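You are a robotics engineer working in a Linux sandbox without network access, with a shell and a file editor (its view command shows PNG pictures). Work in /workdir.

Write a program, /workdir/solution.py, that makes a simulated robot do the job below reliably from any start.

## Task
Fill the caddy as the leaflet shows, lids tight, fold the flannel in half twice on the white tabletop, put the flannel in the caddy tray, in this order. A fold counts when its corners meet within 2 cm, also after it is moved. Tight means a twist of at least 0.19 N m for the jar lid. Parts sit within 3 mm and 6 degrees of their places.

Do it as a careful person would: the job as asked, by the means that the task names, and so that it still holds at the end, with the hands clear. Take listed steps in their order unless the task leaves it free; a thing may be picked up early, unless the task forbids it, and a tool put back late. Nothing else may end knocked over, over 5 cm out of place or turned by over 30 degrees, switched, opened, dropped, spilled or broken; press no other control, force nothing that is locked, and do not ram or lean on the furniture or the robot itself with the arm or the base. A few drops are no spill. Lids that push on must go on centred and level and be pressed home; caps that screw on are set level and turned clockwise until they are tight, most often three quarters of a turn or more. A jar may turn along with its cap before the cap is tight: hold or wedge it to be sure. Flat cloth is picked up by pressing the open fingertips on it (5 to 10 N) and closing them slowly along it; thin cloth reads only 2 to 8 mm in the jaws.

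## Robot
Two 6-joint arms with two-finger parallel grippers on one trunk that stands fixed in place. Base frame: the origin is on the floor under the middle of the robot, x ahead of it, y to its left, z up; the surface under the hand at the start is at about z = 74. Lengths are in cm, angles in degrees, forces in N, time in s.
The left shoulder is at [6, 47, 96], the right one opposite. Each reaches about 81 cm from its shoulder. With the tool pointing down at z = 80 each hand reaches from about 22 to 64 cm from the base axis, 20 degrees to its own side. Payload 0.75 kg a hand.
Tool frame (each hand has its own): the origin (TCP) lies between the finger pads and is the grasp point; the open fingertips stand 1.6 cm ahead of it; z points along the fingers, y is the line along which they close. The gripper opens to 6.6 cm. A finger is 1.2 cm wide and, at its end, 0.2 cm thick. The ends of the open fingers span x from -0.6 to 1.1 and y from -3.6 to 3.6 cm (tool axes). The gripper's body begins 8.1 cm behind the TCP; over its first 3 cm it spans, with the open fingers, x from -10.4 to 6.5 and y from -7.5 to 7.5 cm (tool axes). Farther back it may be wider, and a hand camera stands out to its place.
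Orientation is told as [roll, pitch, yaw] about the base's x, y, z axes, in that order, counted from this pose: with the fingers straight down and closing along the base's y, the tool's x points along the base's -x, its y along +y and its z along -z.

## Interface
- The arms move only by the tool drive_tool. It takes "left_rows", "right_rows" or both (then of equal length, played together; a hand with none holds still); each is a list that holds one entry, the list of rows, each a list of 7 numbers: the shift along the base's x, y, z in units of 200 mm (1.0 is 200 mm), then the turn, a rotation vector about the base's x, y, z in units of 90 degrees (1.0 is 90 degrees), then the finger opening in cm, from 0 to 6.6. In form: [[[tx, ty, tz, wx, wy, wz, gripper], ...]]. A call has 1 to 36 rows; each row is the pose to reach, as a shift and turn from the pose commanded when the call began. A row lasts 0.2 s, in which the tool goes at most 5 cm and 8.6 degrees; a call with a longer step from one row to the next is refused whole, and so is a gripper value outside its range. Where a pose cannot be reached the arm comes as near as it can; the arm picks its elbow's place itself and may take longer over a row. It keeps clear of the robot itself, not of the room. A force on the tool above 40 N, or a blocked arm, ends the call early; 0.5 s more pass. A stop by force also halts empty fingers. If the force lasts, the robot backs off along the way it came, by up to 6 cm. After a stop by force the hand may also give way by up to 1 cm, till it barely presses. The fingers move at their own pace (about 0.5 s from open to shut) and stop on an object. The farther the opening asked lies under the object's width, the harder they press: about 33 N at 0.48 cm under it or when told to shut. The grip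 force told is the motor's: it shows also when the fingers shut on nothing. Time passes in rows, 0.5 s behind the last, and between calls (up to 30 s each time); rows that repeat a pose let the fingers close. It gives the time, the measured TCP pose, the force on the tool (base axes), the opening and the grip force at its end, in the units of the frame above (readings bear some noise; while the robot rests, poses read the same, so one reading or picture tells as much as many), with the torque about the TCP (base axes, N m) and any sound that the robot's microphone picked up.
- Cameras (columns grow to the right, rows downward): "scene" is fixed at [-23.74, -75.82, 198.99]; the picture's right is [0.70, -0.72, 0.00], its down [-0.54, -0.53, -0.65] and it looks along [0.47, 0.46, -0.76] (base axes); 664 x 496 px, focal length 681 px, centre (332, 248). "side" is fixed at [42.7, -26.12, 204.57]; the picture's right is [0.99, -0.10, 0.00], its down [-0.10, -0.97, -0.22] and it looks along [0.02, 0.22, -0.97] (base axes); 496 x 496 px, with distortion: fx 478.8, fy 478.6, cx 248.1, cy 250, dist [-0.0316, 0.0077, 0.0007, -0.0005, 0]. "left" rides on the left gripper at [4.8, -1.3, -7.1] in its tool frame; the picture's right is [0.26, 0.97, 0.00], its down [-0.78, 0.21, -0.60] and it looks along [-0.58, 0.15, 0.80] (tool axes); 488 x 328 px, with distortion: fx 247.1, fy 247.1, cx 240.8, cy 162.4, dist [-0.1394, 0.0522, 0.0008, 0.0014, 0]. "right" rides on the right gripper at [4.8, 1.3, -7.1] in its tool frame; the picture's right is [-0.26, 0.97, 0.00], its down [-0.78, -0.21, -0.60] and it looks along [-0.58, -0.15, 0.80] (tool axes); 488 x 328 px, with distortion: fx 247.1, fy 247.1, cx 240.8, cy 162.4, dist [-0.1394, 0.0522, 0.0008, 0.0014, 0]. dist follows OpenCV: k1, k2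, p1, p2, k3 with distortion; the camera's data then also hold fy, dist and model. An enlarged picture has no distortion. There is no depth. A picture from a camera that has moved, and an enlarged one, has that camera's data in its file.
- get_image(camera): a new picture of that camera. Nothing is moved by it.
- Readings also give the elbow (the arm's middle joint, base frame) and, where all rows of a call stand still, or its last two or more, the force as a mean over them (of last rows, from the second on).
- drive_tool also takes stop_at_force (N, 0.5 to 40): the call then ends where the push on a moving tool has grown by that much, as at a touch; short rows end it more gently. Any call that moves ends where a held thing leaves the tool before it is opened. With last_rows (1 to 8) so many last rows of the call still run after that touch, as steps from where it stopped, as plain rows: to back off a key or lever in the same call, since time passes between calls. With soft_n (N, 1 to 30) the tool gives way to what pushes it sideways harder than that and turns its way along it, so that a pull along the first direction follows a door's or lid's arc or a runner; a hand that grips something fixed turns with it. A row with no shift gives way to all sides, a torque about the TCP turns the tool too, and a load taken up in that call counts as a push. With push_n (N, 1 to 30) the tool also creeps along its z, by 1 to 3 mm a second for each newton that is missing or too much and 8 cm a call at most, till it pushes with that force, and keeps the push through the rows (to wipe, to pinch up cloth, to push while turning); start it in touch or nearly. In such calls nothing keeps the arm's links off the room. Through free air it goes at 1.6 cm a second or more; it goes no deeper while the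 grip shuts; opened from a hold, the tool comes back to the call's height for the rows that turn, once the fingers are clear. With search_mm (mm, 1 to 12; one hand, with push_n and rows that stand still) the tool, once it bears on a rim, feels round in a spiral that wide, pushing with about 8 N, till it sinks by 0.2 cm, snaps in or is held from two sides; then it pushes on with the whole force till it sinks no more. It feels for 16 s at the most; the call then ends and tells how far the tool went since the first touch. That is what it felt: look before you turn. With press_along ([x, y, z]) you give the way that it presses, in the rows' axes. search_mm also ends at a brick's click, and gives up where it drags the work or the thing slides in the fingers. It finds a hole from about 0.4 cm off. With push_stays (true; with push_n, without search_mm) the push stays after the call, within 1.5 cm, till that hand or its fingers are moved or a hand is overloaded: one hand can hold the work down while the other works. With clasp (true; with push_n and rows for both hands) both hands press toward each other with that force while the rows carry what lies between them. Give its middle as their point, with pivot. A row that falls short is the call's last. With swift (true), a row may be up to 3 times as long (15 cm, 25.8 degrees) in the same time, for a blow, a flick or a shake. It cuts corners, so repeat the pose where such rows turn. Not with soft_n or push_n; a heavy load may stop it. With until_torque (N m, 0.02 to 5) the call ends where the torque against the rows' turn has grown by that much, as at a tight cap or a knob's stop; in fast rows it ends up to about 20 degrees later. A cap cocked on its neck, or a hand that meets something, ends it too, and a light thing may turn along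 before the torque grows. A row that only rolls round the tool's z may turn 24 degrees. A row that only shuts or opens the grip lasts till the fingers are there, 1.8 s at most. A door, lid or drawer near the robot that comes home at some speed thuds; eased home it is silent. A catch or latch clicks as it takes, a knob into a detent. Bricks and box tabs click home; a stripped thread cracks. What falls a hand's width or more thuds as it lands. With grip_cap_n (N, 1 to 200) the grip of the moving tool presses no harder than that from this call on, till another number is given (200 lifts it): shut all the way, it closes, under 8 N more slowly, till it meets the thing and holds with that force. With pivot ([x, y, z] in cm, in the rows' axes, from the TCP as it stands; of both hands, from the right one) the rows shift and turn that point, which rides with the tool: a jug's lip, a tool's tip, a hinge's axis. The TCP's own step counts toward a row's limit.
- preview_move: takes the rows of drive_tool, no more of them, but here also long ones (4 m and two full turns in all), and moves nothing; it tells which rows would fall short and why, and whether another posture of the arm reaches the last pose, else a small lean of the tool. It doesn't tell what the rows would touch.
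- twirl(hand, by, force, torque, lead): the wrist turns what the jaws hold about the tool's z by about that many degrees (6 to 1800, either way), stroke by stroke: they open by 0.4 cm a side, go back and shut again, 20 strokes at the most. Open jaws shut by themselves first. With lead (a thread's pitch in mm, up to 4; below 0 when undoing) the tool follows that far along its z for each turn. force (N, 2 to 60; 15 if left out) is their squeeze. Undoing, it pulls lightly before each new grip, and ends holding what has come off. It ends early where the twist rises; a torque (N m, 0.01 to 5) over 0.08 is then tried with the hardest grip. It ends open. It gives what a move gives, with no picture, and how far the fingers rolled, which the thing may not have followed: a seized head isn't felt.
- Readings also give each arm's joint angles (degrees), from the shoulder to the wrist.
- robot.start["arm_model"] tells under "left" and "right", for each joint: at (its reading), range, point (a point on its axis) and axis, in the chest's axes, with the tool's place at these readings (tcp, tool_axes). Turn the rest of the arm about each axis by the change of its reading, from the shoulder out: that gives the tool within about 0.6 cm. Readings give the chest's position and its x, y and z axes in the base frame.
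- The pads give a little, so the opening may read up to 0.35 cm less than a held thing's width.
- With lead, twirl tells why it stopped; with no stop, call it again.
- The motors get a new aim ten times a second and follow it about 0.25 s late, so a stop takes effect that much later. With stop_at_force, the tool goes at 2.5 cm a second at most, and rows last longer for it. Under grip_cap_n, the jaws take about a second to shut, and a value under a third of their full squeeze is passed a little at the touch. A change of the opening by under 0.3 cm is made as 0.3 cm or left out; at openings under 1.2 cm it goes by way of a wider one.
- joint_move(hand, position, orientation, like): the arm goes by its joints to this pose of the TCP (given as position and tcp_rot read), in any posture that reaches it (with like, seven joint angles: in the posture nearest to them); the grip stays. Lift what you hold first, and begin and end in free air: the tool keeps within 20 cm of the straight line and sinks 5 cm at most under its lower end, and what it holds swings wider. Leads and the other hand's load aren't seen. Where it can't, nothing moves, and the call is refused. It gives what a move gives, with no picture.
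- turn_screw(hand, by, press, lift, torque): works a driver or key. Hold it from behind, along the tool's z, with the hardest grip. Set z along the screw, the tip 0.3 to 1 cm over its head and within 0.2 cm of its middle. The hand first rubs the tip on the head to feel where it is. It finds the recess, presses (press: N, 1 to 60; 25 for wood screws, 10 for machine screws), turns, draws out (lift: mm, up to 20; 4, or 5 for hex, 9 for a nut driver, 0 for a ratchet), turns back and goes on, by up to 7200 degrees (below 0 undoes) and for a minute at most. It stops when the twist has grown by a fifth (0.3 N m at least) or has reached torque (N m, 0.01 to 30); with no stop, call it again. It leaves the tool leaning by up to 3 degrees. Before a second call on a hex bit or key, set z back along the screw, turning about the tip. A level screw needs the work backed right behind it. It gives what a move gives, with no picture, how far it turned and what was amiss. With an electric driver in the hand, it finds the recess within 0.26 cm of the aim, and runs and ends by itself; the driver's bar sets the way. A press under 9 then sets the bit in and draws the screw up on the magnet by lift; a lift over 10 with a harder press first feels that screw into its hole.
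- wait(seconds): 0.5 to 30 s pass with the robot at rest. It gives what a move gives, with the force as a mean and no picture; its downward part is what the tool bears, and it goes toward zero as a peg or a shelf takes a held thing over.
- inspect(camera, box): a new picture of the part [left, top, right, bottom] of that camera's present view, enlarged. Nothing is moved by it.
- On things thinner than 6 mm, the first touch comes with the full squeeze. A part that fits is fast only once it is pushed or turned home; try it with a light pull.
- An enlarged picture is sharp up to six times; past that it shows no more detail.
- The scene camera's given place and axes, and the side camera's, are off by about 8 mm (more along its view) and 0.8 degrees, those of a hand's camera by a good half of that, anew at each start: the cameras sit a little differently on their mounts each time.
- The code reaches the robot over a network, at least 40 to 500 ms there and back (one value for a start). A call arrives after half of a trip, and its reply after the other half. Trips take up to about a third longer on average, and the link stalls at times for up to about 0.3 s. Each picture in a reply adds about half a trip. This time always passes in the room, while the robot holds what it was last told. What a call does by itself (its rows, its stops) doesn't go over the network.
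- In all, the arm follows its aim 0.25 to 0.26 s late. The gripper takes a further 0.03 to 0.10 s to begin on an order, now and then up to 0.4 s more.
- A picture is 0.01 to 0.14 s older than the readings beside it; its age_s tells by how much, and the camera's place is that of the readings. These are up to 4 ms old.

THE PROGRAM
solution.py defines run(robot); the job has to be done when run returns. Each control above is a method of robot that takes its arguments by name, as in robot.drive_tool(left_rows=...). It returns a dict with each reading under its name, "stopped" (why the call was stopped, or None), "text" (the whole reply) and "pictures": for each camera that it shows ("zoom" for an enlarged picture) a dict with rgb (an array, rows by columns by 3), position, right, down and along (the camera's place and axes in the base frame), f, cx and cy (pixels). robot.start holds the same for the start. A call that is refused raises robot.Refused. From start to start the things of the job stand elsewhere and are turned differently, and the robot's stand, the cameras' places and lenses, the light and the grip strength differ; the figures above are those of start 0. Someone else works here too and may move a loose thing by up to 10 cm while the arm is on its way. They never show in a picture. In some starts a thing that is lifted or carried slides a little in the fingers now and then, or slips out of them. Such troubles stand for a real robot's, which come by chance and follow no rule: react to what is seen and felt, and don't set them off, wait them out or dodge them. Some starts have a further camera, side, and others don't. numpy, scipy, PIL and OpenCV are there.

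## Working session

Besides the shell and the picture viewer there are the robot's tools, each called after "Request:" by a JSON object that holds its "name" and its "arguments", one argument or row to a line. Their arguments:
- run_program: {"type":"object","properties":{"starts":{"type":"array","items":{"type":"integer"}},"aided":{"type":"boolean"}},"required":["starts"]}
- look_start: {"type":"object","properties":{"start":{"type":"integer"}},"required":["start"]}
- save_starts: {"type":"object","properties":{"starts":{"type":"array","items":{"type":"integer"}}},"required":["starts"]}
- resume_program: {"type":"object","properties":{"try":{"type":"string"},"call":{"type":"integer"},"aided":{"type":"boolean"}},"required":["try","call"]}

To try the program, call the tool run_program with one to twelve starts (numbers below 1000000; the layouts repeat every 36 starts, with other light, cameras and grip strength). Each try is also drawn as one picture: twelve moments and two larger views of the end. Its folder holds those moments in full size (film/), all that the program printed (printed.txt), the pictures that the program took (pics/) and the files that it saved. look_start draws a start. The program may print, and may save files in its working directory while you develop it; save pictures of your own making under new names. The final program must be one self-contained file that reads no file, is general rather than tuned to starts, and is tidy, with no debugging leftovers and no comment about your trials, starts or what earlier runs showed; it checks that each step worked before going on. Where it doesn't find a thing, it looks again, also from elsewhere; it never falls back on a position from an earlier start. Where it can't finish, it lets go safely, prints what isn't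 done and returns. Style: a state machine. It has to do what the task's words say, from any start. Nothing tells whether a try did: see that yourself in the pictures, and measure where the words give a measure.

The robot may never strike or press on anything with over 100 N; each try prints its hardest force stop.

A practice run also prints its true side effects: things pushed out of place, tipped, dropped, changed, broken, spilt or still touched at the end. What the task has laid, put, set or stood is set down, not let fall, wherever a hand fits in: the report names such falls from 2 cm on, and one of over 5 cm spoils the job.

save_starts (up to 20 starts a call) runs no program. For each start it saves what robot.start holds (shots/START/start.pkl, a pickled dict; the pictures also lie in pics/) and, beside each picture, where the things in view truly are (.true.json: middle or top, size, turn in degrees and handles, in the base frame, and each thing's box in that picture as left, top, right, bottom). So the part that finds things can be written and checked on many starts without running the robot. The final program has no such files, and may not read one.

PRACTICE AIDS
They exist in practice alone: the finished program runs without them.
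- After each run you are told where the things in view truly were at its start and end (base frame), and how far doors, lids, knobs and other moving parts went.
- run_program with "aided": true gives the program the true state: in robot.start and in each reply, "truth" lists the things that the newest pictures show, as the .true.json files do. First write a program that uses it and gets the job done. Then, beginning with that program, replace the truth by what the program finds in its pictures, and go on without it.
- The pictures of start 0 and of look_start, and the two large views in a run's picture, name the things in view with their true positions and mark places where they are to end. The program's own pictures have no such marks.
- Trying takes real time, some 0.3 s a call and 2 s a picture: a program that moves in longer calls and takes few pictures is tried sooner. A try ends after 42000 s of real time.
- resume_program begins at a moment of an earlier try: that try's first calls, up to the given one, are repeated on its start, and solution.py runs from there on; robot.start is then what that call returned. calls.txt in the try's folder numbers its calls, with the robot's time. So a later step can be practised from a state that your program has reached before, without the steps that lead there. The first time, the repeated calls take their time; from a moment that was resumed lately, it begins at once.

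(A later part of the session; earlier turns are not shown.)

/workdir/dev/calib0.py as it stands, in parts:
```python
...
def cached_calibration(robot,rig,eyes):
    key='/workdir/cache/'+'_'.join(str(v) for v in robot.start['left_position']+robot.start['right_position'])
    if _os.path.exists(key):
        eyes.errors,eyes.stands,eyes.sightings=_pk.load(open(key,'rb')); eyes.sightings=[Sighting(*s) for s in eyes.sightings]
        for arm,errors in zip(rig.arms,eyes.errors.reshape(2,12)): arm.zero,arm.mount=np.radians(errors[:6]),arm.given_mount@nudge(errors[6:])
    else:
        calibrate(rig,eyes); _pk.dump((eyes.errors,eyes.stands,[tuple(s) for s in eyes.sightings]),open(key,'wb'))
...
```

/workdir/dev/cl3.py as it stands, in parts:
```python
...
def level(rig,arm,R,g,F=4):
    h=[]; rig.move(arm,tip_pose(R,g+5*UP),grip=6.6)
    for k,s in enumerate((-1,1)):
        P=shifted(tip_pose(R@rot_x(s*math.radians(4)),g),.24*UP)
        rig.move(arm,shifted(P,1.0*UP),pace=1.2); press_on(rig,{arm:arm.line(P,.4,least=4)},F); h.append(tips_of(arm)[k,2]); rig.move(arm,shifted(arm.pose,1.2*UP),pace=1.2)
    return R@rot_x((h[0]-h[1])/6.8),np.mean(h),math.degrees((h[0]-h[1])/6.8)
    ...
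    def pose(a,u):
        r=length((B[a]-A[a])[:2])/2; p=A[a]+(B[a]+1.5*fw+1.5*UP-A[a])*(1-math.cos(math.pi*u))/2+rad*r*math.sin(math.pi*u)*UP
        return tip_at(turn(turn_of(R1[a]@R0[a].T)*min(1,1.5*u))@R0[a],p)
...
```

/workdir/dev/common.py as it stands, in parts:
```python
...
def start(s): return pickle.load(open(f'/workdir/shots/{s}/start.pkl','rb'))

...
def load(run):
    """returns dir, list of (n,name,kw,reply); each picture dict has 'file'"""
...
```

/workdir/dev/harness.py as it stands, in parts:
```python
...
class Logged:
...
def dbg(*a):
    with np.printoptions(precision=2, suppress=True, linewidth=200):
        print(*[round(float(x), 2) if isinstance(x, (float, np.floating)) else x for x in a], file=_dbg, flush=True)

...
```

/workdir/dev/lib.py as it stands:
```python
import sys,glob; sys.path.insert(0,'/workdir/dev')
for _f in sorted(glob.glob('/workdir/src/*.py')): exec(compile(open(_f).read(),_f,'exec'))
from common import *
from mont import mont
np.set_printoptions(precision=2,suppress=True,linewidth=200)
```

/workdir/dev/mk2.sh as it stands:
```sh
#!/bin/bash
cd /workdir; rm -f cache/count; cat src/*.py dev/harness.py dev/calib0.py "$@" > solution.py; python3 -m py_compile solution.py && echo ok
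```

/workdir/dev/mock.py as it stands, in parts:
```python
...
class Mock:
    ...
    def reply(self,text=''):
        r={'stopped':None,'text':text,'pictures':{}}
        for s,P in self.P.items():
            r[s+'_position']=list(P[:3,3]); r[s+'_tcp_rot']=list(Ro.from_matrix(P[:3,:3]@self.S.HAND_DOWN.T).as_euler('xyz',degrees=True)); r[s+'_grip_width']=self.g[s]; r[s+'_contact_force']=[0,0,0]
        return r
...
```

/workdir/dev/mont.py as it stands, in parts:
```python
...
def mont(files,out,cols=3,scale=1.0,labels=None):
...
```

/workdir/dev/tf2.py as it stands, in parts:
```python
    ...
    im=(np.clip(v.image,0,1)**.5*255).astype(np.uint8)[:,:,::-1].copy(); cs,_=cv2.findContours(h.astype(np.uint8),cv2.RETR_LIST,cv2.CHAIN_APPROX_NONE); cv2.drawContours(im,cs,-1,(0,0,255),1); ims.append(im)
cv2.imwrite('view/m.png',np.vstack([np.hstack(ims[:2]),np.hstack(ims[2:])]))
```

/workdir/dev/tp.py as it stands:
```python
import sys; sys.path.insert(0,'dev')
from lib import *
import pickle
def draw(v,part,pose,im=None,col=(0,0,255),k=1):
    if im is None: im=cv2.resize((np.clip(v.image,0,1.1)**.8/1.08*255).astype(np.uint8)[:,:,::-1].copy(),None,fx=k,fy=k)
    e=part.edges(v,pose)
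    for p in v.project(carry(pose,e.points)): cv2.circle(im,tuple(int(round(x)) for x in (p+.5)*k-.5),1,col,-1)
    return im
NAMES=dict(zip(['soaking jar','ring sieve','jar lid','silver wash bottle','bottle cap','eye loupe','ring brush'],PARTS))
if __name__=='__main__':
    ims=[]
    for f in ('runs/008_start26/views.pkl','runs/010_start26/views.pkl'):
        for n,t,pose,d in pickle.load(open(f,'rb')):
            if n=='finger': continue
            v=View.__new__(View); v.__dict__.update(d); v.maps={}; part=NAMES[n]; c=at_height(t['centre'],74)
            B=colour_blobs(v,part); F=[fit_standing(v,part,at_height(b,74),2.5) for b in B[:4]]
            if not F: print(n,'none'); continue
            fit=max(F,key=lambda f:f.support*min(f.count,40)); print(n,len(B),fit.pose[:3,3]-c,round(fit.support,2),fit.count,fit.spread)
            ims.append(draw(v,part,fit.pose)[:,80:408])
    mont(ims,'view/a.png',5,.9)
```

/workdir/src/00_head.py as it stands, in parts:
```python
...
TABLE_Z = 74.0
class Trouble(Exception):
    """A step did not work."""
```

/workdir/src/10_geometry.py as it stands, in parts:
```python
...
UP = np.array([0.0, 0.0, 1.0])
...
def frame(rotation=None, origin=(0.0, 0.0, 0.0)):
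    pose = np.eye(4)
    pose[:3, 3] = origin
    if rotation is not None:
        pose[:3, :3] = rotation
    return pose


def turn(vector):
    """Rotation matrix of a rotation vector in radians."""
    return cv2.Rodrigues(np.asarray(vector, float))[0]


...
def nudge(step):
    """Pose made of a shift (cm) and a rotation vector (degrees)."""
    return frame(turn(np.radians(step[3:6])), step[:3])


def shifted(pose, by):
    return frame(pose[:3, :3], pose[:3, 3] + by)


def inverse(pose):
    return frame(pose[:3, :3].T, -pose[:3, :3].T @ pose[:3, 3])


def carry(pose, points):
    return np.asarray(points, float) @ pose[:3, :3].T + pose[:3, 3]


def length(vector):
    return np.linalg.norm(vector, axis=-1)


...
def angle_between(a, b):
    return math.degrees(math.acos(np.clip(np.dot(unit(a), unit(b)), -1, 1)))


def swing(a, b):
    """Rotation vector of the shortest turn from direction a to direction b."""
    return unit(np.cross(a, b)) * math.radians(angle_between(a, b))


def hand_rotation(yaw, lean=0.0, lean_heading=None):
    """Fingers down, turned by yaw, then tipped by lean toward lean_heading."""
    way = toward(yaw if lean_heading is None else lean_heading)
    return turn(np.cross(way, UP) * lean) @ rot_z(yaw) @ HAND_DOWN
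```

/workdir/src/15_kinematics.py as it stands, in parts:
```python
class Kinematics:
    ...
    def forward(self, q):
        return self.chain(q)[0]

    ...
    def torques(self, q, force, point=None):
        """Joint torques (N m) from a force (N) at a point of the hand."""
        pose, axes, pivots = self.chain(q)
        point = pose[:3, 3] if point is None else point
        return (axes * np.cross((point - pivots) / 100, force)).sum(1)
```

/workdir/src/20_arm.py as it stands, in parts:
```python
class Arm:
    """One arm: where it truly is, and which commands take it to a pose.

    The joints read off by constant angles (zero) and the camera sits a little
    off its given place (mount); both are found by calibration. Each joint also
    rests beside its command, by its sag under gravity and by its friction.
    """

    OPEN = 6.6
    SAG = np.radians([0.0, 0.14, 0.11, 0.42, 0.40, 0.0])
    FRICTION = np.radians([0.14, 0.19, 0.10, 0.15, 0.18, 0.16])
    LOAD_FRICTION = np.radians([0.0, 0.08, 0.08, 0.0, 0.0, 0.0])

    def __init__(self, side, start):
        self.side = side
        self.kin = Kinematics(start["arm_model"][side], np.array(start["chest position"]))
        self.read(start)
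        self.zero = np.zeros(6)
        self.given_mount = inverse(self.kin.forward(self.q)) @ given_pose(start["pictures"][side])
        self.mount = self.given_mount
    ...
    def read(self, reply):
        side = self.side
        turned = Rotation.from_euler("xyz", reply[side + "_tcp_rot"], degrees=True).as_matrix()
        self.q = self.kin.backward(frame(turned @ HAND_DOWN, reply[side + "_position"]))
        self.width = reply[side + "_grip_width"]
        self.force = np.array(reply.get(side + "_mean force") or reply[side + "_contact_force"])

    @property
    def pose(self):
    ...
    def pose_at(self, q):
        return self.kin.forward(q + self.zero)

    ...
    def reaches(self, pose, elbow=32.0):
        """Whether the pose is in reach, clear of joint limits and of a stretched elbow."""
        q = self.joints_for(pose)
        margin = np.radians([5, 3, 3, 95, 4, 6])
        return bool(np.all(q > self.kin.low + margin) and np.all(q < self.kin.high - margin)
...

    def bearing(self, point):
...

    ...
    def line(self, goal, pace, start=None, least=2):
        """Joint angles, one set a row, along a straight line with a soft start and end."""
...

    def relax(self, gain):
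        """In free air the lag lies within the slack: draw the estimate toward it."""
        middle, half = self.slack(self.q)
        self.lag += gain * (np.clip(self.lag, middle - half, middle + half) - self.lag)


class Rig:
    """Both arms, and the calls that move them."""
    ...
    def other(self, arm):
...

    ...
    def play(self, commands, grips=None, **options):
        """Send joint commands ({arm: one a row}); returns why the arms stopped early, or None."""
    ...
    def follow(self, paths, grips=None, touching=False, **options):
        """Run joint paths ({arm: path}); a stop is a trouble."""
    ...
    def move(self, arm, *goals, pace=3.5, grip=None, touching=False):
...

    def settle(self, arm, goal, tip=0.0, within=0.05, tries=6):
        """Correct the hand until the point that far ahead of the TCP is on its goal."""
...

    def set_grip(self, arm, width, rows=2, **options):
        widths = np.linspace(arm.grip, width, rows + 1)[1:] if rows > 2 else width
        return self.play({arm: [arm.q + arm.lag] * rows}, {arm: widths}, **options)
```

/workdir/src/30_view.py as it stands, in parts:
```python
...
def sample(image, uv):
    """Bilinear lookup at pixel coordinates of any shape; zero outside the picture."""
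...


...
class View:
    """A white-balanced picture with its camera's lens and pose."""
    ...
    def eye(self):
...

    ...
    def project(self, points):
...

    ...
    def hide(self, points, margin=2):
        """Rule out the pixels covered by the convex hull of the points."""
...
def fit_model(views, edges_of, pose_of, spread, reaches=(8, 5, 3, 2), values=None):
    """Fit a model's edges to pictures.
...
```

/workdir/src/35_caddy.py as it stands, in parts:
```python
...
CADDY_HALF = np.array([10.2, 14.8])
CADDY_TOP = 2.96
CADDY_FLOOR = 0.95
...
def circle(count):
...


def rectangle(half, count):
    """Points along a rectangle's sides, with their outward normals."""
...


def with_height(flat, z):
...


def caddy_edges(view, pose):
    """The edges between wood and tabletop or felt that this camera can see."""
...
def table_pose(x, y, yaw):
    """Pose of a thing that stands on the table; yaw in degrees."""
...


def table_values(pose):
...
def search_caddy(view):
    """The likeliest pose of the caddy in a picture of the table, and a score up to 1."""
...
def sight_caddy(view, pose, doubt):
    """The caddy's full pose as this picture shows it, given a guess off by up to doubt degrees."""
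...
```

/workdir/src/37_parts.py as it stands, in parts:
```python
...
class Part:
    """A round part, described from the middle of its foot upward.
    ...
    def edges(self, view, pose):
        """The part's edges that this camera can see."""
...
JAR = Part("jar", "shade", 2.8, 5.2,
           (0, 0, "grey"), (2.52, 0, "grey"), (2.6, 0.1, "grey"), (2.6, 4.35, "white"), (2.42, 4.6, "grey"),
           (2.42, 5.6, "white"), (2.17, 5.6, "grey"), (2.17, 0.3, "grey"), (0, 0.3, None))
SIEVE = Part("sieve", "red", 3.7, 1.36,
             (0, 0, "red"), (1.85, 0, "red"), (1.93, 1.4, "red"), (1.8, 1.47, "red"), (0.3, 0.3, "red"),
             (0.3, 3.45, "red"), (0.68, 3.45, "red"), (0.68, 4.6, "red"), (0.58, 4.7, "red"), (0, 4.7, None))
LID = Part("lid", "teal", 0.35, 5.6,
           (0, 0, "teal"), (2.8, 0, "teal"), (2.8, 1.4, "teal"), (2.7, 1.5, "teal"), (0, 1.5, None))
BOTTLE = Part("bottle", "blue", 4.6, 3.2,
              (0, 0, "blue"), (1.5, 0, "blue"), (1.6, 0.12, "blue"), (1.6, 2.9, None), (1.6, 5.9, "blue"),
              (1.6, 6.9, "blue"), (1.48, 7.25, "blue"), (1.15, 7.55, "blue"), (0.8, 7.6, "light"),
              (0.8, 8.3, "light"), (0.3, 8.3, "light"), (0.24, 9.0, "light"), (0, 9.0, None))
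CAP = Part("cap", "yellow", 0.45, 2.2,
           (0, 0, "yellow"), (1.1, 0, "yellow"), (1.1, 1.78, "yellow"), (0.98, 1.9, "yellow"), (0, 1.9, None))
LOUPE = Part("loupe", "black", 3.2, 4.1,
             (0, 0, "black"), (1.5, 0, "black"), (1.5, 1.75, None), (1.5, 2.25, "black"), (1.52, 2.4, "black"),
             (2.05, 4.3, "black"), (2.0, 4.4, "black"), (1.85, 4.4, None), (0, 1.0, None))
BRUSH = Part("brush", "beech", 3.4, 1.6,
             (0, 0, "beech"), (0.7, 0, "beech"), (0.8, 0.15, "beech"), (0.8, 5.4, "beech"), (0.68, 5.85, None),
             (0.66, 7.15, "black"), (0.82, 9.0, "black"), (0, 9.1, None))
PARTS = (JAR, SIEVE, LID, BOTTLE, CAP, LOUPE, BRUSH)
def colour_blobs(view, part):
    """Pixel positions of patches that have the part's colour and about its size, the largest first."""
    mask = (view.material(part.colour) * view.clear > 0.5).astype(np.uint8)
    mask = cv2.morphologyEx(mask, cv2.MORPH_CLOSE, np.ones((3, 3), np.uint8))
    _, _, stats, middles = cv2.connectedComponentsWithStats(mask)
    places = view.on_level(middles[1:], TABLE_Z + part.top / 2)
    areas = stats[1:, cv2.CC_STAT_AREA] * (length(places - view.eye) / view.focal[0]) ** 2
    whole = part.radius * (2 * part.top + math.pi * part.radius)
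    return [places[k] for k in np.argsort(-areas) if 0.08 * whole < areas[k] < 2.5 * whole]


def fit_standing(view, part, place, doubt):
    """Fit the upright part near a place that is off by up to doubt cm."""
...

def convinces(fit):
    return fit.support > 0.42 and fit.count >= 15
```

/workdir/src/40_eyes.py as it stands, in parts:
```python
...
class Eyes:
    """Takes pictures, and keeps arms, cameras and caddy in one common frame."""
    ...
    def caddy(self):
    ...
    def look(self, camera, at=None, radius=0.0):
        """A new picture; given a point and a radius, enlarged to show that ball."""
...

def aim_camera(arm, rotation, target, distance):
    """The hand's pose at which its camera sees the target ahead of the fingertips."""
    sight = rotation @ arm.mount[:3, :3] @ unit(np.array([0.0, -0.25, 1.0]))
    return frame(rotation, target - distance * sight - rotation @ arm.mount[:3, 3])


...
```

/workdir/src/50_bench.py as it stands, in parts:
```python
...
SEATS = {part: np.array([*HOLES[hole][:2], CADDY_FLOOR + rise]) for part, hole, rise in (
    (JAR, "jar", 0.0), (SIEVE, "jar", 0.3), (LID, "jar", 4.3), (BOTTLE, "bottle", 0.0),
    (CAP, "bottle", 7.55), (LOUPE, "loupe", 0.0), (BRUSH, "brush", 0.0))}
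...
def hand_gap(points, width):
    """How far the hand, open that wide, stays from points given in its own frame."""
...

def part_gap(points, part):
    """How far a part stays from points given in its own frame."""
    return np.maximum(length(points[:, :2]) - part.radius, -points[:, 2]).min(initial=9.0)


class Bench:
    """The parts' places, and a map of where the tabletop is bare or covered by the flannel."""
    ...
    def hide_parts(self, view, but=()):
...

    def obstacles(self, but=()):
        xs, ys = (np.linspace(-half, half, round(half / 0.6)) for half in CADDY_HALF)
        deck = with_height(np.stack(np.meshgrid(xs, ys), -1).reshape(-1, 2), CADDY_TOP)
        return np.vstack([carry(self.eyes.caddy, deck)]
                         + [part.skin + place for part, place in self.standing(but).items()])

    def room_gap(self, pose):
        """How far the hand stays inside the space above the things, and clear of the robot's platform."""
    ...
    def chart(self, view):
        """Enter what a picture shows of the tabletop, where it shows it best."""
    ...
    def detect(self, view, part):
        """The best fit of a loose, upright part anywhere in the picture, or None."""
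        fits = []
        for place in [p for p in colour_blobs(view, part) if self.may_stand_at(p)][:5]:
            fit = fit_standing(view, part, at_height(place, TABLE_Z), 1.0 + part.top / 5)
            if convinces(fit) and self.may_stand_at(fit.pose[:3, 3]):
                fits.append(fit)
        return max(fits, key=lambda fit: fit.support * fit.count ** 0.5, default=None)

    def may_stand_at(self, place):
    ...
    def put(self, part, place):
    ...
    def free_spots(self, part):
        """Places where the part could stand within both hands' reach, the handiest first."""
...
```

```bash
cd /workdir && cat > dev/ts.py <<'EOF'
import sys,time; sys.path.insert(0,'dev')
from tp import *
import types
ims=[]; maps=[]
for d in sorted(glob.glob('runs/045_*')):
    store,stand,T=pickle.load(open(d+'/views.pkl','rb')); m=types.SimpleNamespace(start=start(0)); rig=Rig(m)
    eyes=types.SimpleNamespace(caddy=table_pose(*stand),rig=rig); B=Bench(eyes); c=T['caddy']; M=eyes.caddy@inverse(table_pose(*c['centre'][:2],c['yaw'])); out={n:[] for n in NAMES}; t0=time.time()
    for k,dd in enumerate(store):
        v=View.__new__(View); v.__dict__.update(dd); v.maps={}; B.chart(v); im=None
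        for n,part in NAMES.items():
            f=B.detect(v,part)
            if f is None: continue
            e=length((f.pose[:3,3]-carry(M,T[n]['centre']))[:2]); out[n].append('%d:%s%.1f(%.2f,%d)'%(k,'!!' if e>1.2 else '',e,f.support,f.count)); im=draw(v,part,f.pose,im)
            if e<1.2: B.put(part,f.pose[:3,3])
        if d.endswith(sys.argv[1]): ims.append(im if im is not None else draw(v,CAP,np.eye(4)))
    print(d[9:],'%.1fs'%(time.time()-t0),' | '.join(n.split()[-1][:3]+' '+' '.join(o) for n,o in out.items()))
    im=np.zeros(B.bare.shape+(3,),np.uint8); im[B.sharpness>0]=60; im[B.bare]=255; im[B.cloth]=(200,0,160)
    for p in B.free_spots(JAR)[:1]: cv2.circle(im,(int((p[0]-12)/.4),int((p[1]+60)/.4)),6,(0,0,255),1)
    maps.append(im[::-1][:240])
mont(ims,'view/a.png',3,1); mont(maps,'view/m.png',8,1)
EOF
python3 dev/ts.py start25
```

```text
start15 1.3s jar 0:0.5(0.69,83) 3:0.5(0.69,131) | sie 0:0.2(0.78,67) 1:0.3(0.51,30) | lid 1:0.4(1.00,87) 2:0.3(1.00,73) 3:0.3(1.00,58) | bot 0:0.6(0.52,48) | cap 0:0.4(1.00,60) 2:0.5(0.92,44) | lou 1:0.8(0.89,41) 2:0.6(0.81,39) 3:0.4(0.78,38) 4:0.2(0.74,40) | bru 1:0.6(0.93,89) 2:0.4(0.94,82) 3:0.3(0.91,77) 4:0.3(0.72,61)
start17 1.2s jar 0:0.7(0.62,69) 2:0.2(0.71,99) 3:0.3(0.66,131) 4:0.3(0.77,146) | sie 0:0.2(0.59,57) 3:0.3(0.67,48) | lid 0:0.2(1.00,82) 1:0.2(1.00,71) | bot 1:0.4(0.62,66) 2:0.4(0.77,72) 3:0.3(0.65,64) | cap 1:0.3(0.96,47) 2:0.3(0.80,39) | lou 0:0.3(0.90,28) 1:0.3(0.83,24) 2:0.3(0.52,22) 3:0.3(1.00,43) | bru 1:0.3(0.93,80)
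start2 1.0s jar 0:0.3(0.74,136) 1:0.4(0.75,146) | sie 1:0.3(0.82,73) 2:0.3(0.90,77) 3:0.5(0.68,44) 4:0.5(0.73,47) | lid 0:0.2(1.00,83) 1:0.3(1.00,85) 2:0.3(1.00,91) 3:0.4(1.00,75) 4:0.4(1.00,75) | bot 1:0.4(0.64,63) 2:0.4(0.56,58) | cap 0:0.1(1.00,58) 2:0.3(0.90,45) | lou 0:0.4(0.92,24) 1:0.5(0.57,28) 2:0.5(0.82,36) | bru 0:0.3(0.86,25) 2:0.5(0.85,73)
start20 1.2s jar  | sie 1:0.6(0.89,77) 2:0.6(0.94,78) 3:0.5(0.78,53) 4:0.5(0.91,59) | lid 0:0.4(1.00,89) 1:0.4(1.00,74) | bot 1:0.6(0.55,62) 2:0.6(0.77,47) 3:0.5(0.69,67) 4:0.4(0.53,17) | cap 0:0.6(0.71,34) | lou 0:0.3(0.91,21) 1:0.6(0.83,45) 2:0.6(0.65,33) 3:0.4(1.00,49) | bru 1:0.5(0.91,80) 2:0.5(0.92,78)
start22 1.2s jar 1:0.2(0.82,97) 3:0.3(0.88,177) | sie 1:0.2(0.67,44) | lid 1:0.1(1.00,81) 2:0.2(1.00,74) 3:0.2(1.00,29) | bot 0:0.1(0.62,56) | cap 1:0.1(0.98,47) 2:0.2(1.00,48) | lou 0:0.3(0.94,44) 1:0.3(0.90,45) 2:0.2(0.84,41) 3:0.0(0.62,28) 4:0.1(1.00,58) | bru 1:0.1(0.94,81) 2:0.2(0.92,77)
start25 1.0s jar 0:!!55.5(0.57,46) 1:0.6(0.79,151) 2:!!52.9(0.46,52) | sie 0:0.5(0.83,71) 2:0.6(0.53,32) | lid 0:0.4(1.00,83) 1:0.6(1.00,88) 2:0.5(1.00,86) 3:0.6(1.00,74) 4:0.6(1.00,53) | bot 0:0.5(0.72,78) 1:0.7(0.80,78) | cap  | lou 0:0.4(0.82,36) | bru 
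start33 1.2s jar 1:0.7(0.63,109) | sie 1:0.5(0.63,41) | lid 0:0.3(1.00,83) 1:0.3(1.00,85) 2:0.3(1.00,90) 3:0.3(1.00,75) 4:0.4(1.00,73) | bot 1:0.3(0.65,80) 2:0.2(0.61,65) 3:0.3(0.77,50) 4:0.4(0.65,66) | cap 0:0.2(1.00,55) 2:0.6(1.00,28) 3:0.7(0.67,32) | lou 0:0.2(0.88,42) 1:0.5(0.83,39) 2:0.5(0.51,24) 3:0.5(1.00,49) | bru 0:0.3(0.94,78)
start4 1.0s jar 1:!!1.8(0.64,79) 4:0.5(0.74,150) | sie 0:0.3(0.53,25) | lid 0:0.4(1.00,84) 3:0.3(1.00,71) 4:0.3(1.00,73) | bot 0:0.2(0.42,40) | cap 0:0.3(1.00,59) 2:0.2(0.88,44) | lou 0:!!2.8(0.48,22) 1:0.5(0.64,28) 2:0.3(1.00,24) | bru 1:0.3(0.84,67)
```

View /workdir/view/a.png

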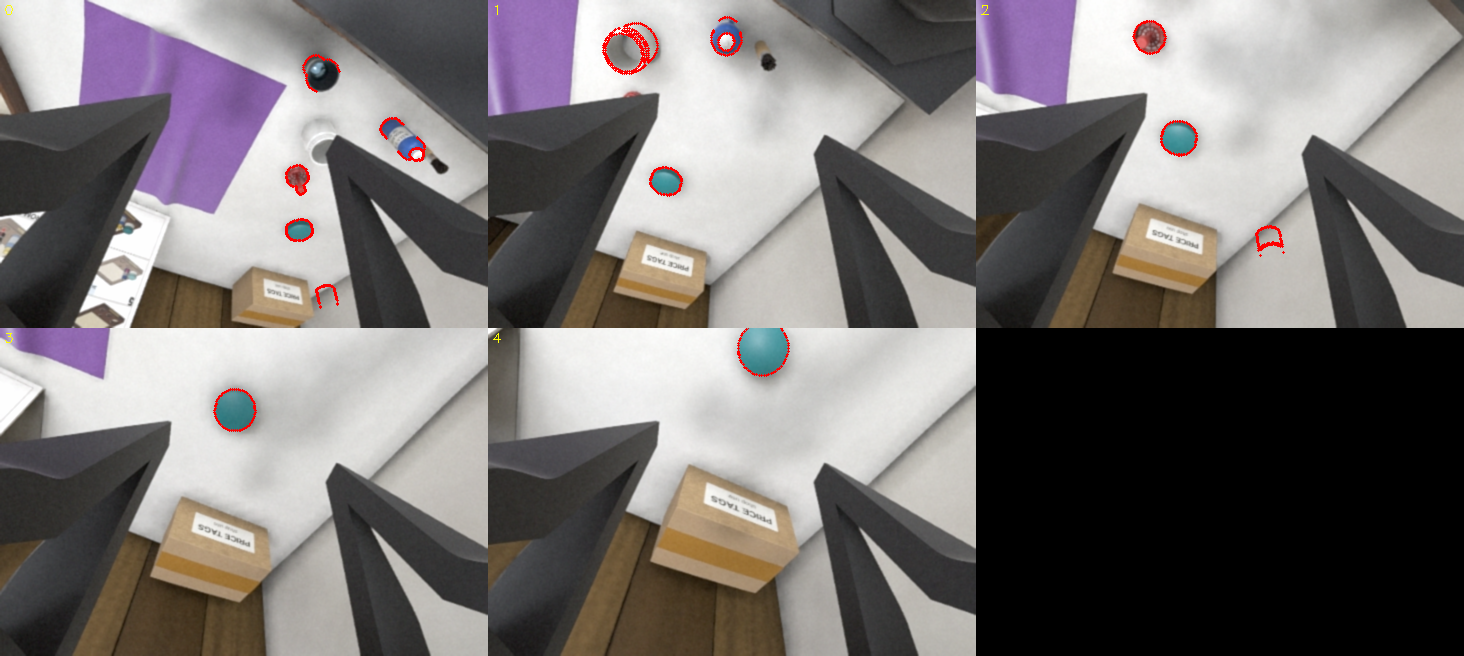

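View /workdir/view/m.png

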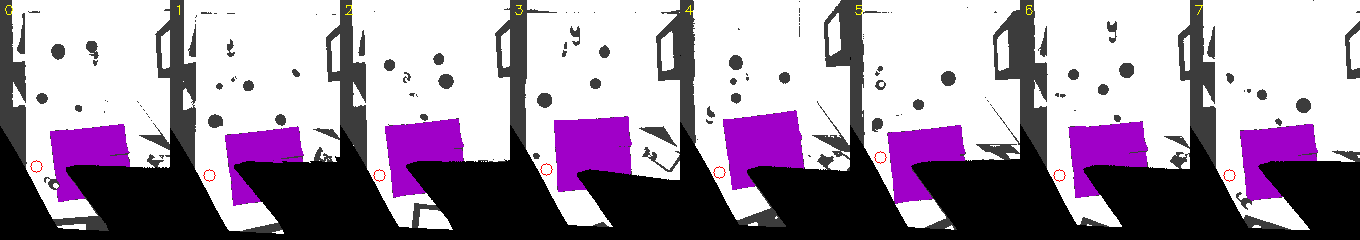

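```bash
cd /workdir
python3 - <<'EOF'
p='/workdir/src/37_parts.py'; s=open(p).read()
s=s.replace("0.08 * whole < areas[k]","0.02 * whole < areas[k]")
s=s.replace('SIEVE = Part("sieve", "red", 3.7,','SIEVE = Part("sieve", "red", 3.8,')
open(p,'w').write(s)
p='/workdir/src/50_bench.py'; s=open(p).read()
s=s.replace('''        for place in [p for p in colour_blobs(view, part) if self.may_stand_at(p)][:5]:
''','''        for place in [p for p in colour_blobs(view, part)
                      if self.may_stand_at(p) and angle_between(view.eye - p, UP) < 52][:5]:
''')
s=s.replace('''            if convinces(fit) and self.may_stand_at(fit.pose[:3, 3]):
                fits.append(fit)
        return max(fits, key=lambda fit: fit.support * fit.count ** 0.5, default=None)''','''            if convinces(fit, part) and self.may_stand_at(fit.pose[:3, 3]):
                fits.append(fit)
        return max(fits, key=merit, default=None)''')
s=s.replace('''    def obstacles(self, but=()):
        xs, ys = (np.linspace(-half, half, round(half / 0.6)) for half in CADDY_HALF)
        deck = with_height(np.stack(np.meshgrid(xs, ys), -1).reshape(-1, 2), CADDY_TOP)
        return np.vstack([carry(self.eyes.caddy, deck)]
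''','''    def obstacles(self, but=(), caddy=True):
        rim = with_height(rectangle(CADDY_HALF, 30)[0], CADDY_TOP if caddy else -9.0)
        return np.vstack([carry(self.eyes.caddy, rim)]
''')
s=s.replace('''def part_gap(points, part):
    """How far a part stays from points given in its own frame."""
    return np.maximum(length(points[:, :2]) - part.radius, -points[:, 2]).min(initial=9.0)


''','')
open(p,'w').write(s)
p='/workdir/src/37_parts.py'; s=open(p).read()
s=s[:s.index('def convinces')]+'''def convinces(fit, part):
    """Whether enough of the part's edges were found; shadows easily pass for the white jar's."""
    return fit.support > (0.58 if part is JAR else 0.42) and fit.count >= (60 if part is JAR else 15)


def merit(fit):
    return fit.support * fit.count ** 0.5
'''
open(p,'w').write(s)
p='/workdir/src/20_arm.py'; s=open(p).read()
s=s.replace('''    LOAD_FRICTION =''','''    GIVE = np.radians([0.14, 0.14, 0.11, 0.42, 0.40, 0.40])
    LOAD_FRICTION =''')
s=s.replace('''        self.force = np.array(reply.get(side + "_mean force") or reply[side + "_contact_force"])
''','''        self.force = np.array(reply.get(side + "_mean force") or reply[side + "_contact_force"])
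        self.moment = np.array(reply[side + "_moment"])
''')
s=s.replace('''    def relax(self, gain):''','''    def pressing(self, command, force):
        """The command, moved on so far that the fingertips bear down with that force."""
        return command + self.GIVE * self.kin.torques(command, -force * UP, carry(self.kin.forward(command), TIP))

    def relax(self, gain):''')
s=s.replace('''class Arm:''','''TIP = np.array([0.0, 0.0, 1.6])


class Arm:''',1)
s=s.replace('''    def set_grip(self''','''    def press(self, arm, goal, force, pace=0.6):
        """Move to the goal and bear down there; returns how far the hand stays above it."""
        commands = arm.commands(arm.line(goal, pace, least=3))
        forces = np.linspace(0, force, 2 + math.ceil(force / 4))[1:]
        stop = self.play({arm: commands + [arm.pressing(commands[-1], f) for f in forces]})
        if stop:
            raise Trouble(stop)
        return arm.place[2] - goal[2, 3]

    def set_grip(self''')
open(p,'w').write(s)
EOF
cat > src/45_finding.py <<'EOF'
EOF
rm src/45_finding.py
cat > src/55_scout.py <<'EOF'
# ---------------------------------------------------------------- looking for things

class Scout:
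    """Moves the cameras about to calibrate the arms and to find caddy and parts."""

    TRAVEL_Z = TABLE_Z + 14.5

    def __init__(self, rig, eyes, bench):
        self.rig, self.eyes, self.bench = rig, eyes, bench

    def travel(self, arm, goal, level=TRAVEL_Z, grip=None, pace=4.0):
        """Go to a pose, passing over the things with the TCP no lower than that level."""
        ends = [shifted(pose, max(level - pose[2, 3], 0) * UP) for pose in (arm.pose, goal)]
        goals = ends[:1] * bool(arm.place[2] < level - 0.5) + ends[1:] + [goal] * bool(goal[2, 3] < level)
        self.rig.move(arm, *goals, pace=pace, grip=grip)

    def park(self, arm):
        """Take a hand out of the other one's way."""
        place = np.array([30.0, 42.0, 102.0] if arm is self.rig.left else [28.0, -50.0, 102.0])
        if length(arm.place - place) > 3 and arm.place[1] * np.sign(place[1]) < 32:
            self.travel(arm, frame(hand_rotation(arm.bearing(place)), place), pace=4.5)

    def overlook(self, arm, x, y, height=28.0):
        """A picture of the table around a point, from as near above it as the arm gets."""
        yaw = math.radians(-15 if arm is self.rig.left else 15)
        target = np.array([x, y, TABLE_Z])
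        for lean in np.radians([0, 10, 20, 30, 40]):
            pose = aim_camera(arm, hand_rotation(yaw, lean, arm.bearing(target)), target, height + 8.0, 0.36)
            if arm.reaches(pose, 36) and self.bench.room_gap(pose) > 0:
                break
        else:
            return None
        if abs(y) < 25 or y * arm.kin.shoulder[1] < 0:
            self.park(self.rig.other(arm))
        self.travel(arm, pose, pace=4.5)
        return self.eyes.look(arm.side)

    def update(self, view, best):
        """Enter the parts that the picture shows better than best ({part: merit}) tells."""
        for part in PARTS:
            fit = None if part in self.bench.seated else self.bench.detect(view, part)
            if fit and merit(fit) > best.get(part, 0):
                best[part] = merit(fit)
                self.bench.put(part, fit.pose[:3, 3])

    def survey(self, wanted=PARTS):
        """Look over the table until the wanted parts are found, and chart it anew."""
        left, right = self.rig.arms
        self.bench.sharpness[:] = 0
        best = {}
        lookouts = [(right, 27, -5), (right, 42, -5), (left, 27, 18), (left, 30, 42), (left, 41, 36), (left, 53, 33),
                    (left, 50, 50), (left, 36, 54), (left, 24, 34), (left, 48, 18), (left, 60, 42), (right, 28, -25),
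                    (right, 54, -15)]
        for count, (arm, x, y) in enumerate(lookouts):
            if count >= 6 and all(part in best for part in wanted):
                break
            view = self.overlook(arm, x, y)
            if view:
                self.bench.chart(view)
                self.update(view, best)
                dbg('survey', arm.side, x, y, {p.name: round(m, 1) for p, m in best.items()})  #dbg
        missing = [part.name for part in wanted if part not in best]
        if missing:
            raise Trouble("not found: " + ", ".join(missing))

    def locate(self, arm, part):
        """Look from above where the part was last seen; failing that, everywhere."""
        best = {}
        view = self.overlook(arm, *self.bench.loose[part][:2], 20.0) if part in self.bench.loose else None
        if view:
            self.update(view, best)
        if part not in best:
            self.survey([part])

    def caddy_view(self, view, doubt):
        """The fit of the caddy near its last known stand, or None."""
        self.bench.hide_parts(view)
        fit = sight_caddy(view, self.eyes.caddy, doubt)
        dbg('caddy_view', doubt, fit.support, fit.count, fit.values, fit.spread)  #dbg
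        return fit if fit.support > 0.5 and fit.count > 50 else None

    def find_caddy(self):
        """Search for the caddy anywhere on the right hand's side of the table."""
        arm = self.rig.right
        near = [tuple(self.eyes.caddy[:2, 3])] if self.eyes.stands else []
        self.eyes.stands.append(np.array([45.0, -28.0, 0.0]))
        for x, y in near + [(42, -28), (50, -22), (36, -36), (52, -36), (34, -18)]:
            view = self.overlook(arm, x, y, 32.0)
            if view:
                score, pose = search_caddy(view)
                self.eyes.stands[-1] = table_values(pose)
                fit = self.caddy_view(view, 4.0)
                dbg('find_caddy', x, y, score, table_values(pose))  #dbg
                if fit:
                    self.eyes.stands[-1] = table_values(fit.pose)
                    return
        raise Trouble("the caddy is not in sight")
EOF
python3 - <<'EOF'
p='/workdir/src/40_eyes.py'; s=open(p).read()
s=s.replace('''def aim_camera(arm, rotation, target, distance):''','''def aim_camera(arm, rotation, target, distance, ahead=0.25):''').replace("[0.0, -0.25, 1.0]","[0.0, -ahead, 1.0]")
open(p,'w').write(s)
EOF
cat > src/60_handling.py <<'EOF'
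# ---------------------------------------------------------------- handling the parts

PAD = np.array([0.0, 0.0, 0.9])
Plan = namedtuple("Plan", "score lean pick_yaw place_yaw")

# What a part is set into or onto, and the height of that rim above the part's seat.
HOSTS = {SIEVE: (JAR, 5.3), LID: (JAR, 1.3), CAP: (BOTTLE, 1.45)}


def grasp_pose(part, foot, yaw, lean):
    """The hand's pose for holding an upright part; lean tips the hand about its closing axis."""
    rotation = hand_rotation(yaw, lean)
    return frame(rotation, foot + (part.hold + 0.7 + 0.5 * math.sin(lean)) * UP - rotation @ PAD)


def opening_for(part, room):
    return min(Arm.OPEN, part.width + 2 * room)


class Handler:
    """Picks parts up, sets them down on the table and seats them in the caddy."""

    def __init__(self, rig, eyes, bench, scout):
        self.rig, self.eyes, self.bench, self.scout = rig, eyes, bench, scout
        self.held = None

    def best_yaw(self, arm, part, foot, lean, obstacles):
        """The score and yaw of the hand's freest approach to a part that stands there."""
        options = [(-9.0, 0.0)]
        for turned in np.radians(np.arange(-150, 151, 15)):
            yaw = arm.bearing(foot) + turned
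            pose = grasp_pose(part, foot, yaw, lean)
            if arm.reaches(pose, 28) and arm.reaches(shifted(pose, 11 * UP), 15):
                gap = min(hand_gap(carry(inverse(pose), obstacles), opening_for(part, 0.8)),
                          self.bench.room_gap(pose), 1.8)
                options.append((gap - 0.15 * abs(turned) - 1.5 * lean, yaw))
        return max(options)

    def plan(self, arm, part, source, target=None):
        """The best way for a hand to take the part from source to a spot on the table or to its seat."""
        around = self.bench.obstacles([part])
        there = around if target is not None else self.bench.obstacles([part, SIEVE, *HOSTS.get(part, ())[:1]], False)
        plans = []
        for lean in np.radians([0] if part in (SIEVE, LID) and target is None else [0, 12, 24]):
            scores, yaws = zip(self.best_yaw(arm, part, source, lean, around),
                               self.best_yaw(arm, part, self.bench.seat(part) if target is None else target, lean, there))
            plans.append(Plan(min(scores), lean, *yaws))
            if min(scores) > 1.2:
                break
        return max(plans)

    def staging(self, part):
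        """A spot where the left hand can leave the part for the right one, and the left hand's plan."""
        options = []
        for spot in self.bench.free_spots(part)[:60:3]:
            plan = self.plan(self.rig.left, part, self.bench.loose[part], spot)
            options.append((min(plan.score, self.plan(self.rig.right, part, spot).score), -len(options), spot, plan))
            if options[-1][0] > 0.9:
                break
        if not options or max(options)[0] < -0.3:
            raise Trouble(f"no way to hand the {part.name} over")
        return max(options)[2:]

    def pick(self, arm, part, plan):
        """Take the part, after a close look has shown where exactly it stands."""
        rig, foot = self.rig, self.bench.loose[part]
        above = (part.top - part.hold + 2.0) * UP
        rig.other(arm) and self.scout.park(rig.other(arm))
        self.scout.travel(arm, shifted(grasp_pose(part, foot, plan.pick_yaw, plan.lean), above), grip=Arm.OPEN)
        view = self.eyes.look(arm.side, foot + part.top / 2 * UP, part.radius + part.top / 4 + 1.5)
        fit = fit_standing(view, part, foot, 1.2)
        dbg('pick', arm.side, part.name, plan, 'fit', fit.pose[:3, 3] - foot, fit.support, fit.count)  #dbg
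        show('pick', view, part, fit.pose)  #dbg
        if not convinces(fit, part):
            raise Trouble(f"the {part.name} is not where it was")
        foot = fit.pose[:3, 3]
        self.bench.put(part, foot)
        goal = grasp_pose(part, foot, plan.pick_yaw, plan.lean)
        rig.move(arm, shifted(goal, above - 0.8 * UP), pace=1.0, grip=opening_for(part, 0.8))
        rig.move(arm, shifted(goal, 0.5 * UP), pace=1.3)
        miss = rig.settle(arm, goal, PAD[2], 0.1, 3)
        rig.set_grip(arm, part.width - 0.3, 4)
        rig.set_grip(arm, 0.0)
        dbg('gripped', arm.width, miss, arm.place - goal[:3, 3])  #dbg
        if abs(arm.width - part.width + 0.15) > 0.45:
            raise Trouble(f"the {part.name} is not in the jaws")
        self.held = inverse(arm.pose) @ frame(None, foot)
        self.held[1, 3] = 0.0
        del self.bench.loose[part]
        rig.move(arm, shifted(arm.pose, 2.5 * UP), pace=1.2)
        self.check_hold(arm, part, self.eyes.look(arm.side))

    def check_hold(self, arm, part, view):
        """Measure how the part sits in the fingers."""
        about_pad = arm.pose @ frame(None, PAD)
        before = frame(None, -PAD) @ self.held
        fit = fit_model([view], part.edges, lambda v: about_pad @ nudge([*v, 0.0]) @ before,
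                        [0.2, 0.08, 0.3, 0.7, 2.0], (14, 9, 6, 4, 3, 2))
        dbg('hold', part.name, arm.width, fit.values, fit.spread, fit.support, fit.count)  #dbg
        show('hold', view, part, fit.pose)  #dbg
        if abs(arm.width - part.width + 0.15) > 0.45:
            raise Trouble(f"the {part.name} slipped out of the fingers")
        if fit.support > 0.4 and fit.count > 12:
            self.held = inverse(arm.pose) @ fit.pose

    def hand_for(self, foot, yaw, lean):
        """The hand's pose that stands the held part upright on that point."""
        rotation = hand_rotation(yaw, lean)
        tilt = swing(rotation @ self.held[:3, 2], UP)
        if length(tilt) > math.radians(1.5):
            rotation = turn(tilt) @ rotation
        return frame(rotation, foot - rotation @ self.held[:3, 3])

    def bring(self, arm, foot, plan):
        """Carry the held part, clear of all others, until its foot is at that point."""
        goal = self.hand_for(foot, plan.place_yaw, plan.lean)
        self.scout.travel(arm, goal, goal[2, 3] - foot[2] + TABLE_Z + 12.0, pace=3.0)

    def let_go(self, arm, part, room):
        """Open the fingers a little and draw them straight up, off the part."""
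        self.rig.follow({arm: [arm.q] * 4}, {arm: np.linspace(part.width - 0.3, opening_for(part, room), 4)})
        self.held = None
        self.rig.move(arm, shifted(arm.pose, (part.top - part.hold + 2.5) * UP), pace=1.3)

    def set_down(self, arm, part, spot, plan):
        self.bring(arm, spot + 2.0 * UP, plan)
        self.check_hold(arm, part, self.eyes.look(arm.side))
        goal = self.hand_for(spot, plan.place_yaw, plan.lean)
        self.rig.move(arm, shifted(goal, 0.6 * UP), pace=0.8)
        above = self.rig.press(arm, shifted(goal, -0.2 * UP), 3.0, 0.3)
        dbg('set_down', above - 0.2, arm.force)  #dbg
        self.bench.put(part, carry(arm.pose, self.held[:3, 3]))
        self.let_go(arm, part, 0.8)

    def aim(self, arm, part, plan):
        """Hold the part just over its seat's rim, as the hand's camera shows both; returns the seat."""
        host, rim = HOSTS.get(part, (None, CADDY_TOP - CADDY_FLOOR))
        self.bring(arm, self.bench.seat(part) + (rim + 3.5) * UP, plan)
        view = self.eyes.look(arm.side)
        self.check_hold(arm, part, view)
        view.hide(carry(arm.pose @ self.held, part.outline), 4)
        if host:
            fit = fit_standing(view, host, self.bench.seat(host), 0.5)
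            dbg('host', fit.pose[:3, 3] - self.bench.seat(host), fit.spread, fit.support, fit.count)  #dbg
            show('host', view, host, fit.pose)  #dbg
        fit = self.scout.caddy_view(view, 3.0)
        if fit is None:
            raise Trouble("the caddy is not where it was")
        show('caddy', view, None, fit.pose)  #dbg
        seat = carry(fit.pose, SEATS[part])
        dbg('seat', seat - self.bench.seat(part))  #dbg
        self.rig.move(arm, self.hand_for(seat + (rim + 0.9) * UP, plan.place_yaw, plan.lean), pace=1.2)
        miss = self.rig.settle(arm, self.hand_for(seat + (rim + 0.35) * UP, plan.place_yaw, plan.lean), self.held[2, 3])
        dbg('aimed', miss)  #dbg
        return seat, rim

    def insert(self, arm, part, plan):
        seat, rim = self.aim(arm, part, plan)
        goal = self.hand_for(seat, plan.place_yaw, plan.lean)
        above = self.rig.press(arm, shifted(goal, (rim - 0.8) * UP), 0.0, 0.35)
        dbg('enter', above, carry(arm.pose, self.held[:3, 3]) - seat, arm.force)  #dbg
        if above > 0.4:
            stop = self.rig.play({arm: [arm.q + arm.lag] * 2}, push_n=8, search_mm=4)
            dbg('search', stop, carry(arm.pose, self.held[:3, 3]) - seat, arm.force)  #dbg
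        above = self.rig.press(arm, shifted(goal, -0.15 * UP), 5.0, 0.7)
        dbg('down', above - 0.15, carry(arm.pose, self.held[:3, 3]) - seat, arm.force)  #dbg
        return seat
EOF
cat > dev/show.py <<'EOF'
_shown=[0]
def show(name,view,part,pose):
    im=(np.clip(view.image,0,1.1)**.8/1.08*255).astype(np.uint8)[:,:,::-1].copy()
    e=part.edges(view,pose) if part else caddy_edges(view,pose); uv=view.project(carry(pose,e.points)); c=sample(view.clear,uv)
    for p,k in zip(uv,c):
        if k>.5: cv2.circle(im,tuple(int(round(x)) for x in p),1,(0,0,255) if part is not SIEVE else (0,255,0),-1)
    _shown[0]+=1; n='%03d_%s_%s'%(_shown[0],name,part.name if part else ''); cv2.imwrite(n+'.jpg',im)
    d=dict(vars(view)); d['maps']={}; d['image']=d['image'].astype(np.float16); d.pop('features'); d['clear']=d['clear'].astype(np.uint8); _pk.dump((d,pose),open(n+'.pk','wb'))
def tell(robot,eyes,*names):
    T=robot.truth; c=T['caddy']; M=inverse(table_pose(*c['centre'][:2],c['yaw']))
    for n in names: t=T[n]; dbg('TRUE',n,carry(M,t['centre']),{k:v for k,v in t.items() if k not in ('name','centre','size','box')})
NAME={JAR:'soaking jar',SIEVE:'ring sieve',LID:'jar lid',BOTTLE:'silver wash bottle',CAP:'bottle cap',LOUPE:'eye loupe',BRUSH:'ring brush'}
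EOF
sed -i 's#dev/calib0.py#dev/calib0.py dev/show.py#' dev/mk2.sh
cat > dev/exp32.py <<'EOF'
def main(robot):
    robot=Logged(robot); rig=Rig(robot); eyes=Eyes(rig); cached_calibration(robot,rig,eyes); bench=Bench(eyes); scout=Scout(rig,eyes,bench); H=Handler(rig,eyes,bench,scout); L,A=rig.arms
    scout.survey()
    for part in PARTS:
        if H.plan(A,part,bench.loose[part]).score<.7:
            scout.locate(L,part); spot,plan=H.staging(part); dbg('spot',spot); H.pick(L,part,plan); H.set_down(L,part,spot,plan)
        scout.locate(A,part); plan=H.plan(A,part,bench.loose[part]); H.pick(A,part,plan)
        if part is LID:
            seat,rim=H.aim(A,part,plan); goal=H.hand_for(seat,plan.place_yaw,plan.lean)
            for F in (4,12):
                a=rig.press(A,shifted(goal,.6*UP),F,.3); dbg('lid',F,carry(A.pose,H.held[:3,3])-seat,A.force,A.moment,np.degrees(A.q[5]))
            c=A.q+A.lag
            for k in range(30):
                q=c.copy(); cs=[c+np.array([0,0,0,0,0,math.radians(d)]) for d in (5,10,15)]; c=cs[-1]
                if c[5]>math.radians(170):
                    rig.set_grip(A,6.6); q=A.q.copy(); q[5]=math.radians(-150); rig.follow({A:A.line(A.pose_at(q),3)}); rig.set_grip(A,0,4); rig.press(A,A.pose,12); c=A.q+A.lag; continue
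                s=rig.play({A:cs}); eyes.look('right') if k%3==0 else None; T=robot.truth
                dbg('turn',s,np.degrees(A.q[5]),np.degrees(A.lag[5]),A.moment,A.force,carry(A.pose,H.held[:3,3])-seat,T['jar lid']['yaw'],T['soaking jar']['yaw'])
                if abs(A.moment[2])>.45: break
        else:
            seat=H.insert(A,part,plan)
            if part is CAP:
                for F in (12,20,28): rig.press(A,H.hand_for(seat,plan.place_yaw,plan.lean),F); dbg('cap',F,carry(A.pose,H.held[:3,3])-seat,A.force)
        H.let_go(A,part,.35 if part is SIEVE else .6); bench.seated.append(part); v=eyes.look('right'); show('done',v,part,frame(None,bench.seat(part))); tell(robot,eyes,NAME[part])
    scout.park(A); eyes.look('scene'); tell(robot,eyes,*NAME.values())
EOF
dev/mk2.sh dev/exp32.py
```

```text
ok
```

Request:
{"name": "run_program", "arguments": {
  "starts": [33,2],
  "aided": true
}}

```text
start 33: the program ran to its end; ended at 75 s after 48 calls; force stops 0; side effects: soak jar is still touched; soak jar does not stay where it was left; picture: runs/046_start33/film.png
truly, at the start (base frame, cm): caddy middle [46.9, -31.0, 75.5], turned 70.0 degrees; soaking jar middle [32.6, 28.0, 76.8], turned -9.0 degrees; ring sieve middle [32.9, 40.0, 76.3], turned 20.0 degrees; silver wash bottle middle [48.6, 54.4, 78.5], turned 135.0 degrees; eye loupe middle [44.2, 34.2, 76.2], turned -122.0 degrees; ring brush middle [26.3, 32.2, 78.5], turned -59.0 degrees; jar lid middle [54.0, 41.6, 74.7], turned 42.0 degrees; bottle cap middle [50.0, 23.3, 75.0], turned -127.0 degrees; flannel middle [47.0, 6.3, 74.2], its own corners [[30.8, 19.1, 74.1], [33.7, -9.3, 74.3], [63.2, -6.6, 74.1], [60.5, 21.9, 74.1]], 97% lying open; white tabletop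 top [56.2, 7.5, 74.0], turned -90.0 degrees; caddy tray top [42.6, -29.5, 74.8], turned 70.0 degrees
truly, at the end (base frame, cm): caddy middle [46.9, -31.0, 75.5], turned 70.0 degrees; soaking jar middle [54.0, -40.6, 83.0], turned 21.0 degrees; ring sieve middle [32.9, 40.0, 76.3], turned 20.0 degrees; silver wash bottle middle [48.6, 54.4, 78.5], turned 135.0 degrees; eye loupe middle [44.2, 34.2, 76.2], turned -122.0 degrees; ring brush middle [26.3, 32.2, 78.5], turned -59.0 degrees; jar lid middle [54.0, 41.6, 74.7], turned 42.0 degrees; bottle cap middle [50.0, 23.3, 75.0], turned -127.0 degrees; flannel middle [47.0, 6.3, 74.2], its own corners [[30.8, 19.1, 74.1], [33.7, -9.3, 74.3], [63.2, -6.6, 74.1], [60.5, 21.9, 74.1]], 97% lying open; white tabletop top [56.2, 7.5, 74.0], turned -90.0 degrees; caddy tray top [42.6, -29.5, 74.8], turned 70.0 degrees; leaflet middle [77.1, -4.9, 87.3], turned -91.0 degrees

start 2: the program ran to its end; ended at 63 s after 36 calls; force stops 0; side effects: none; picture: runs/046_start2/film.png
truly, at the start (base frame, cm): caddy middle [49.0, -27.3, 75.5], turned -7.0 degrees; soaking jar middle [29.2, 21.6, 76.8], turned -34.0 degrees; ring sieve middle [51.7, 45.2, 76.3], turned 97.0 degrees; silver wash bottle middle [38.8, 37.7, 78.5], turned 160.0 degrees; eye loupe middle [31.7, 42.3, 76.2], turned -136.0 degrees; ring brush middle [40.4, 31.8, 78.5], turned -93.0 degrees; jar lid middle [54.3, 36.7, 74.7], turned -100.0 degrees; bottle cap middle [44.9, 23.0, 75.0], turned 52.0 degrees; flannel middle [45.9, 6.4, 74.2], its own corners [[29.5, 19.3, 74.4], [32.6, -9.2, 74.2], [62.1, -6.4, 74.1], [59.3, 22.1, 74.1]], 97% lying open; white tabletop top [56.2, 7.5, 74.0], turned -90.0 degrees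; caddy tray top [49.6, -22.8, 74.8], turned -7.0 degrees
truly, at the end (base frame, cm): caddy middle [49.0, -27.3, 75.5], turned -7.0 degrees; soaking jar middle [25.9, 0.4, 77.1], turned -60.0 degrees; ring sieve middle [51.7, 45.2, 76.3], turned 97.0 degrees; silver wash bottle middle [38.8, 37.7, 78.5], turned 160.0 degrees; eye loupe middle [31.7, 42.3, 76.2], turned -136.0 degrees; ring brush middle [40.4, 31.8, 78.5], turned -93.0 degrees; jar lid middle [54.3, 36.7, 74.7], turned -100.0 degrees; bottle cap middle [44.0, 24.2, 75.0], turned 29.0 degrees; flannel middle [39.2, 2.1, 74.4], its own corners [[25.2, -1.9, 74.7], [30.3, -7.6, 74.3], [59.2, -2.0, 74.1], [38.3, 18.8, 74.1]], 63% lying open; white tabletop top [56.2, 7.5, 74.0], turned -90.0 degrees; caddy tray top [49.6, -22.8, 74.8], turned -7.0 degrees
```

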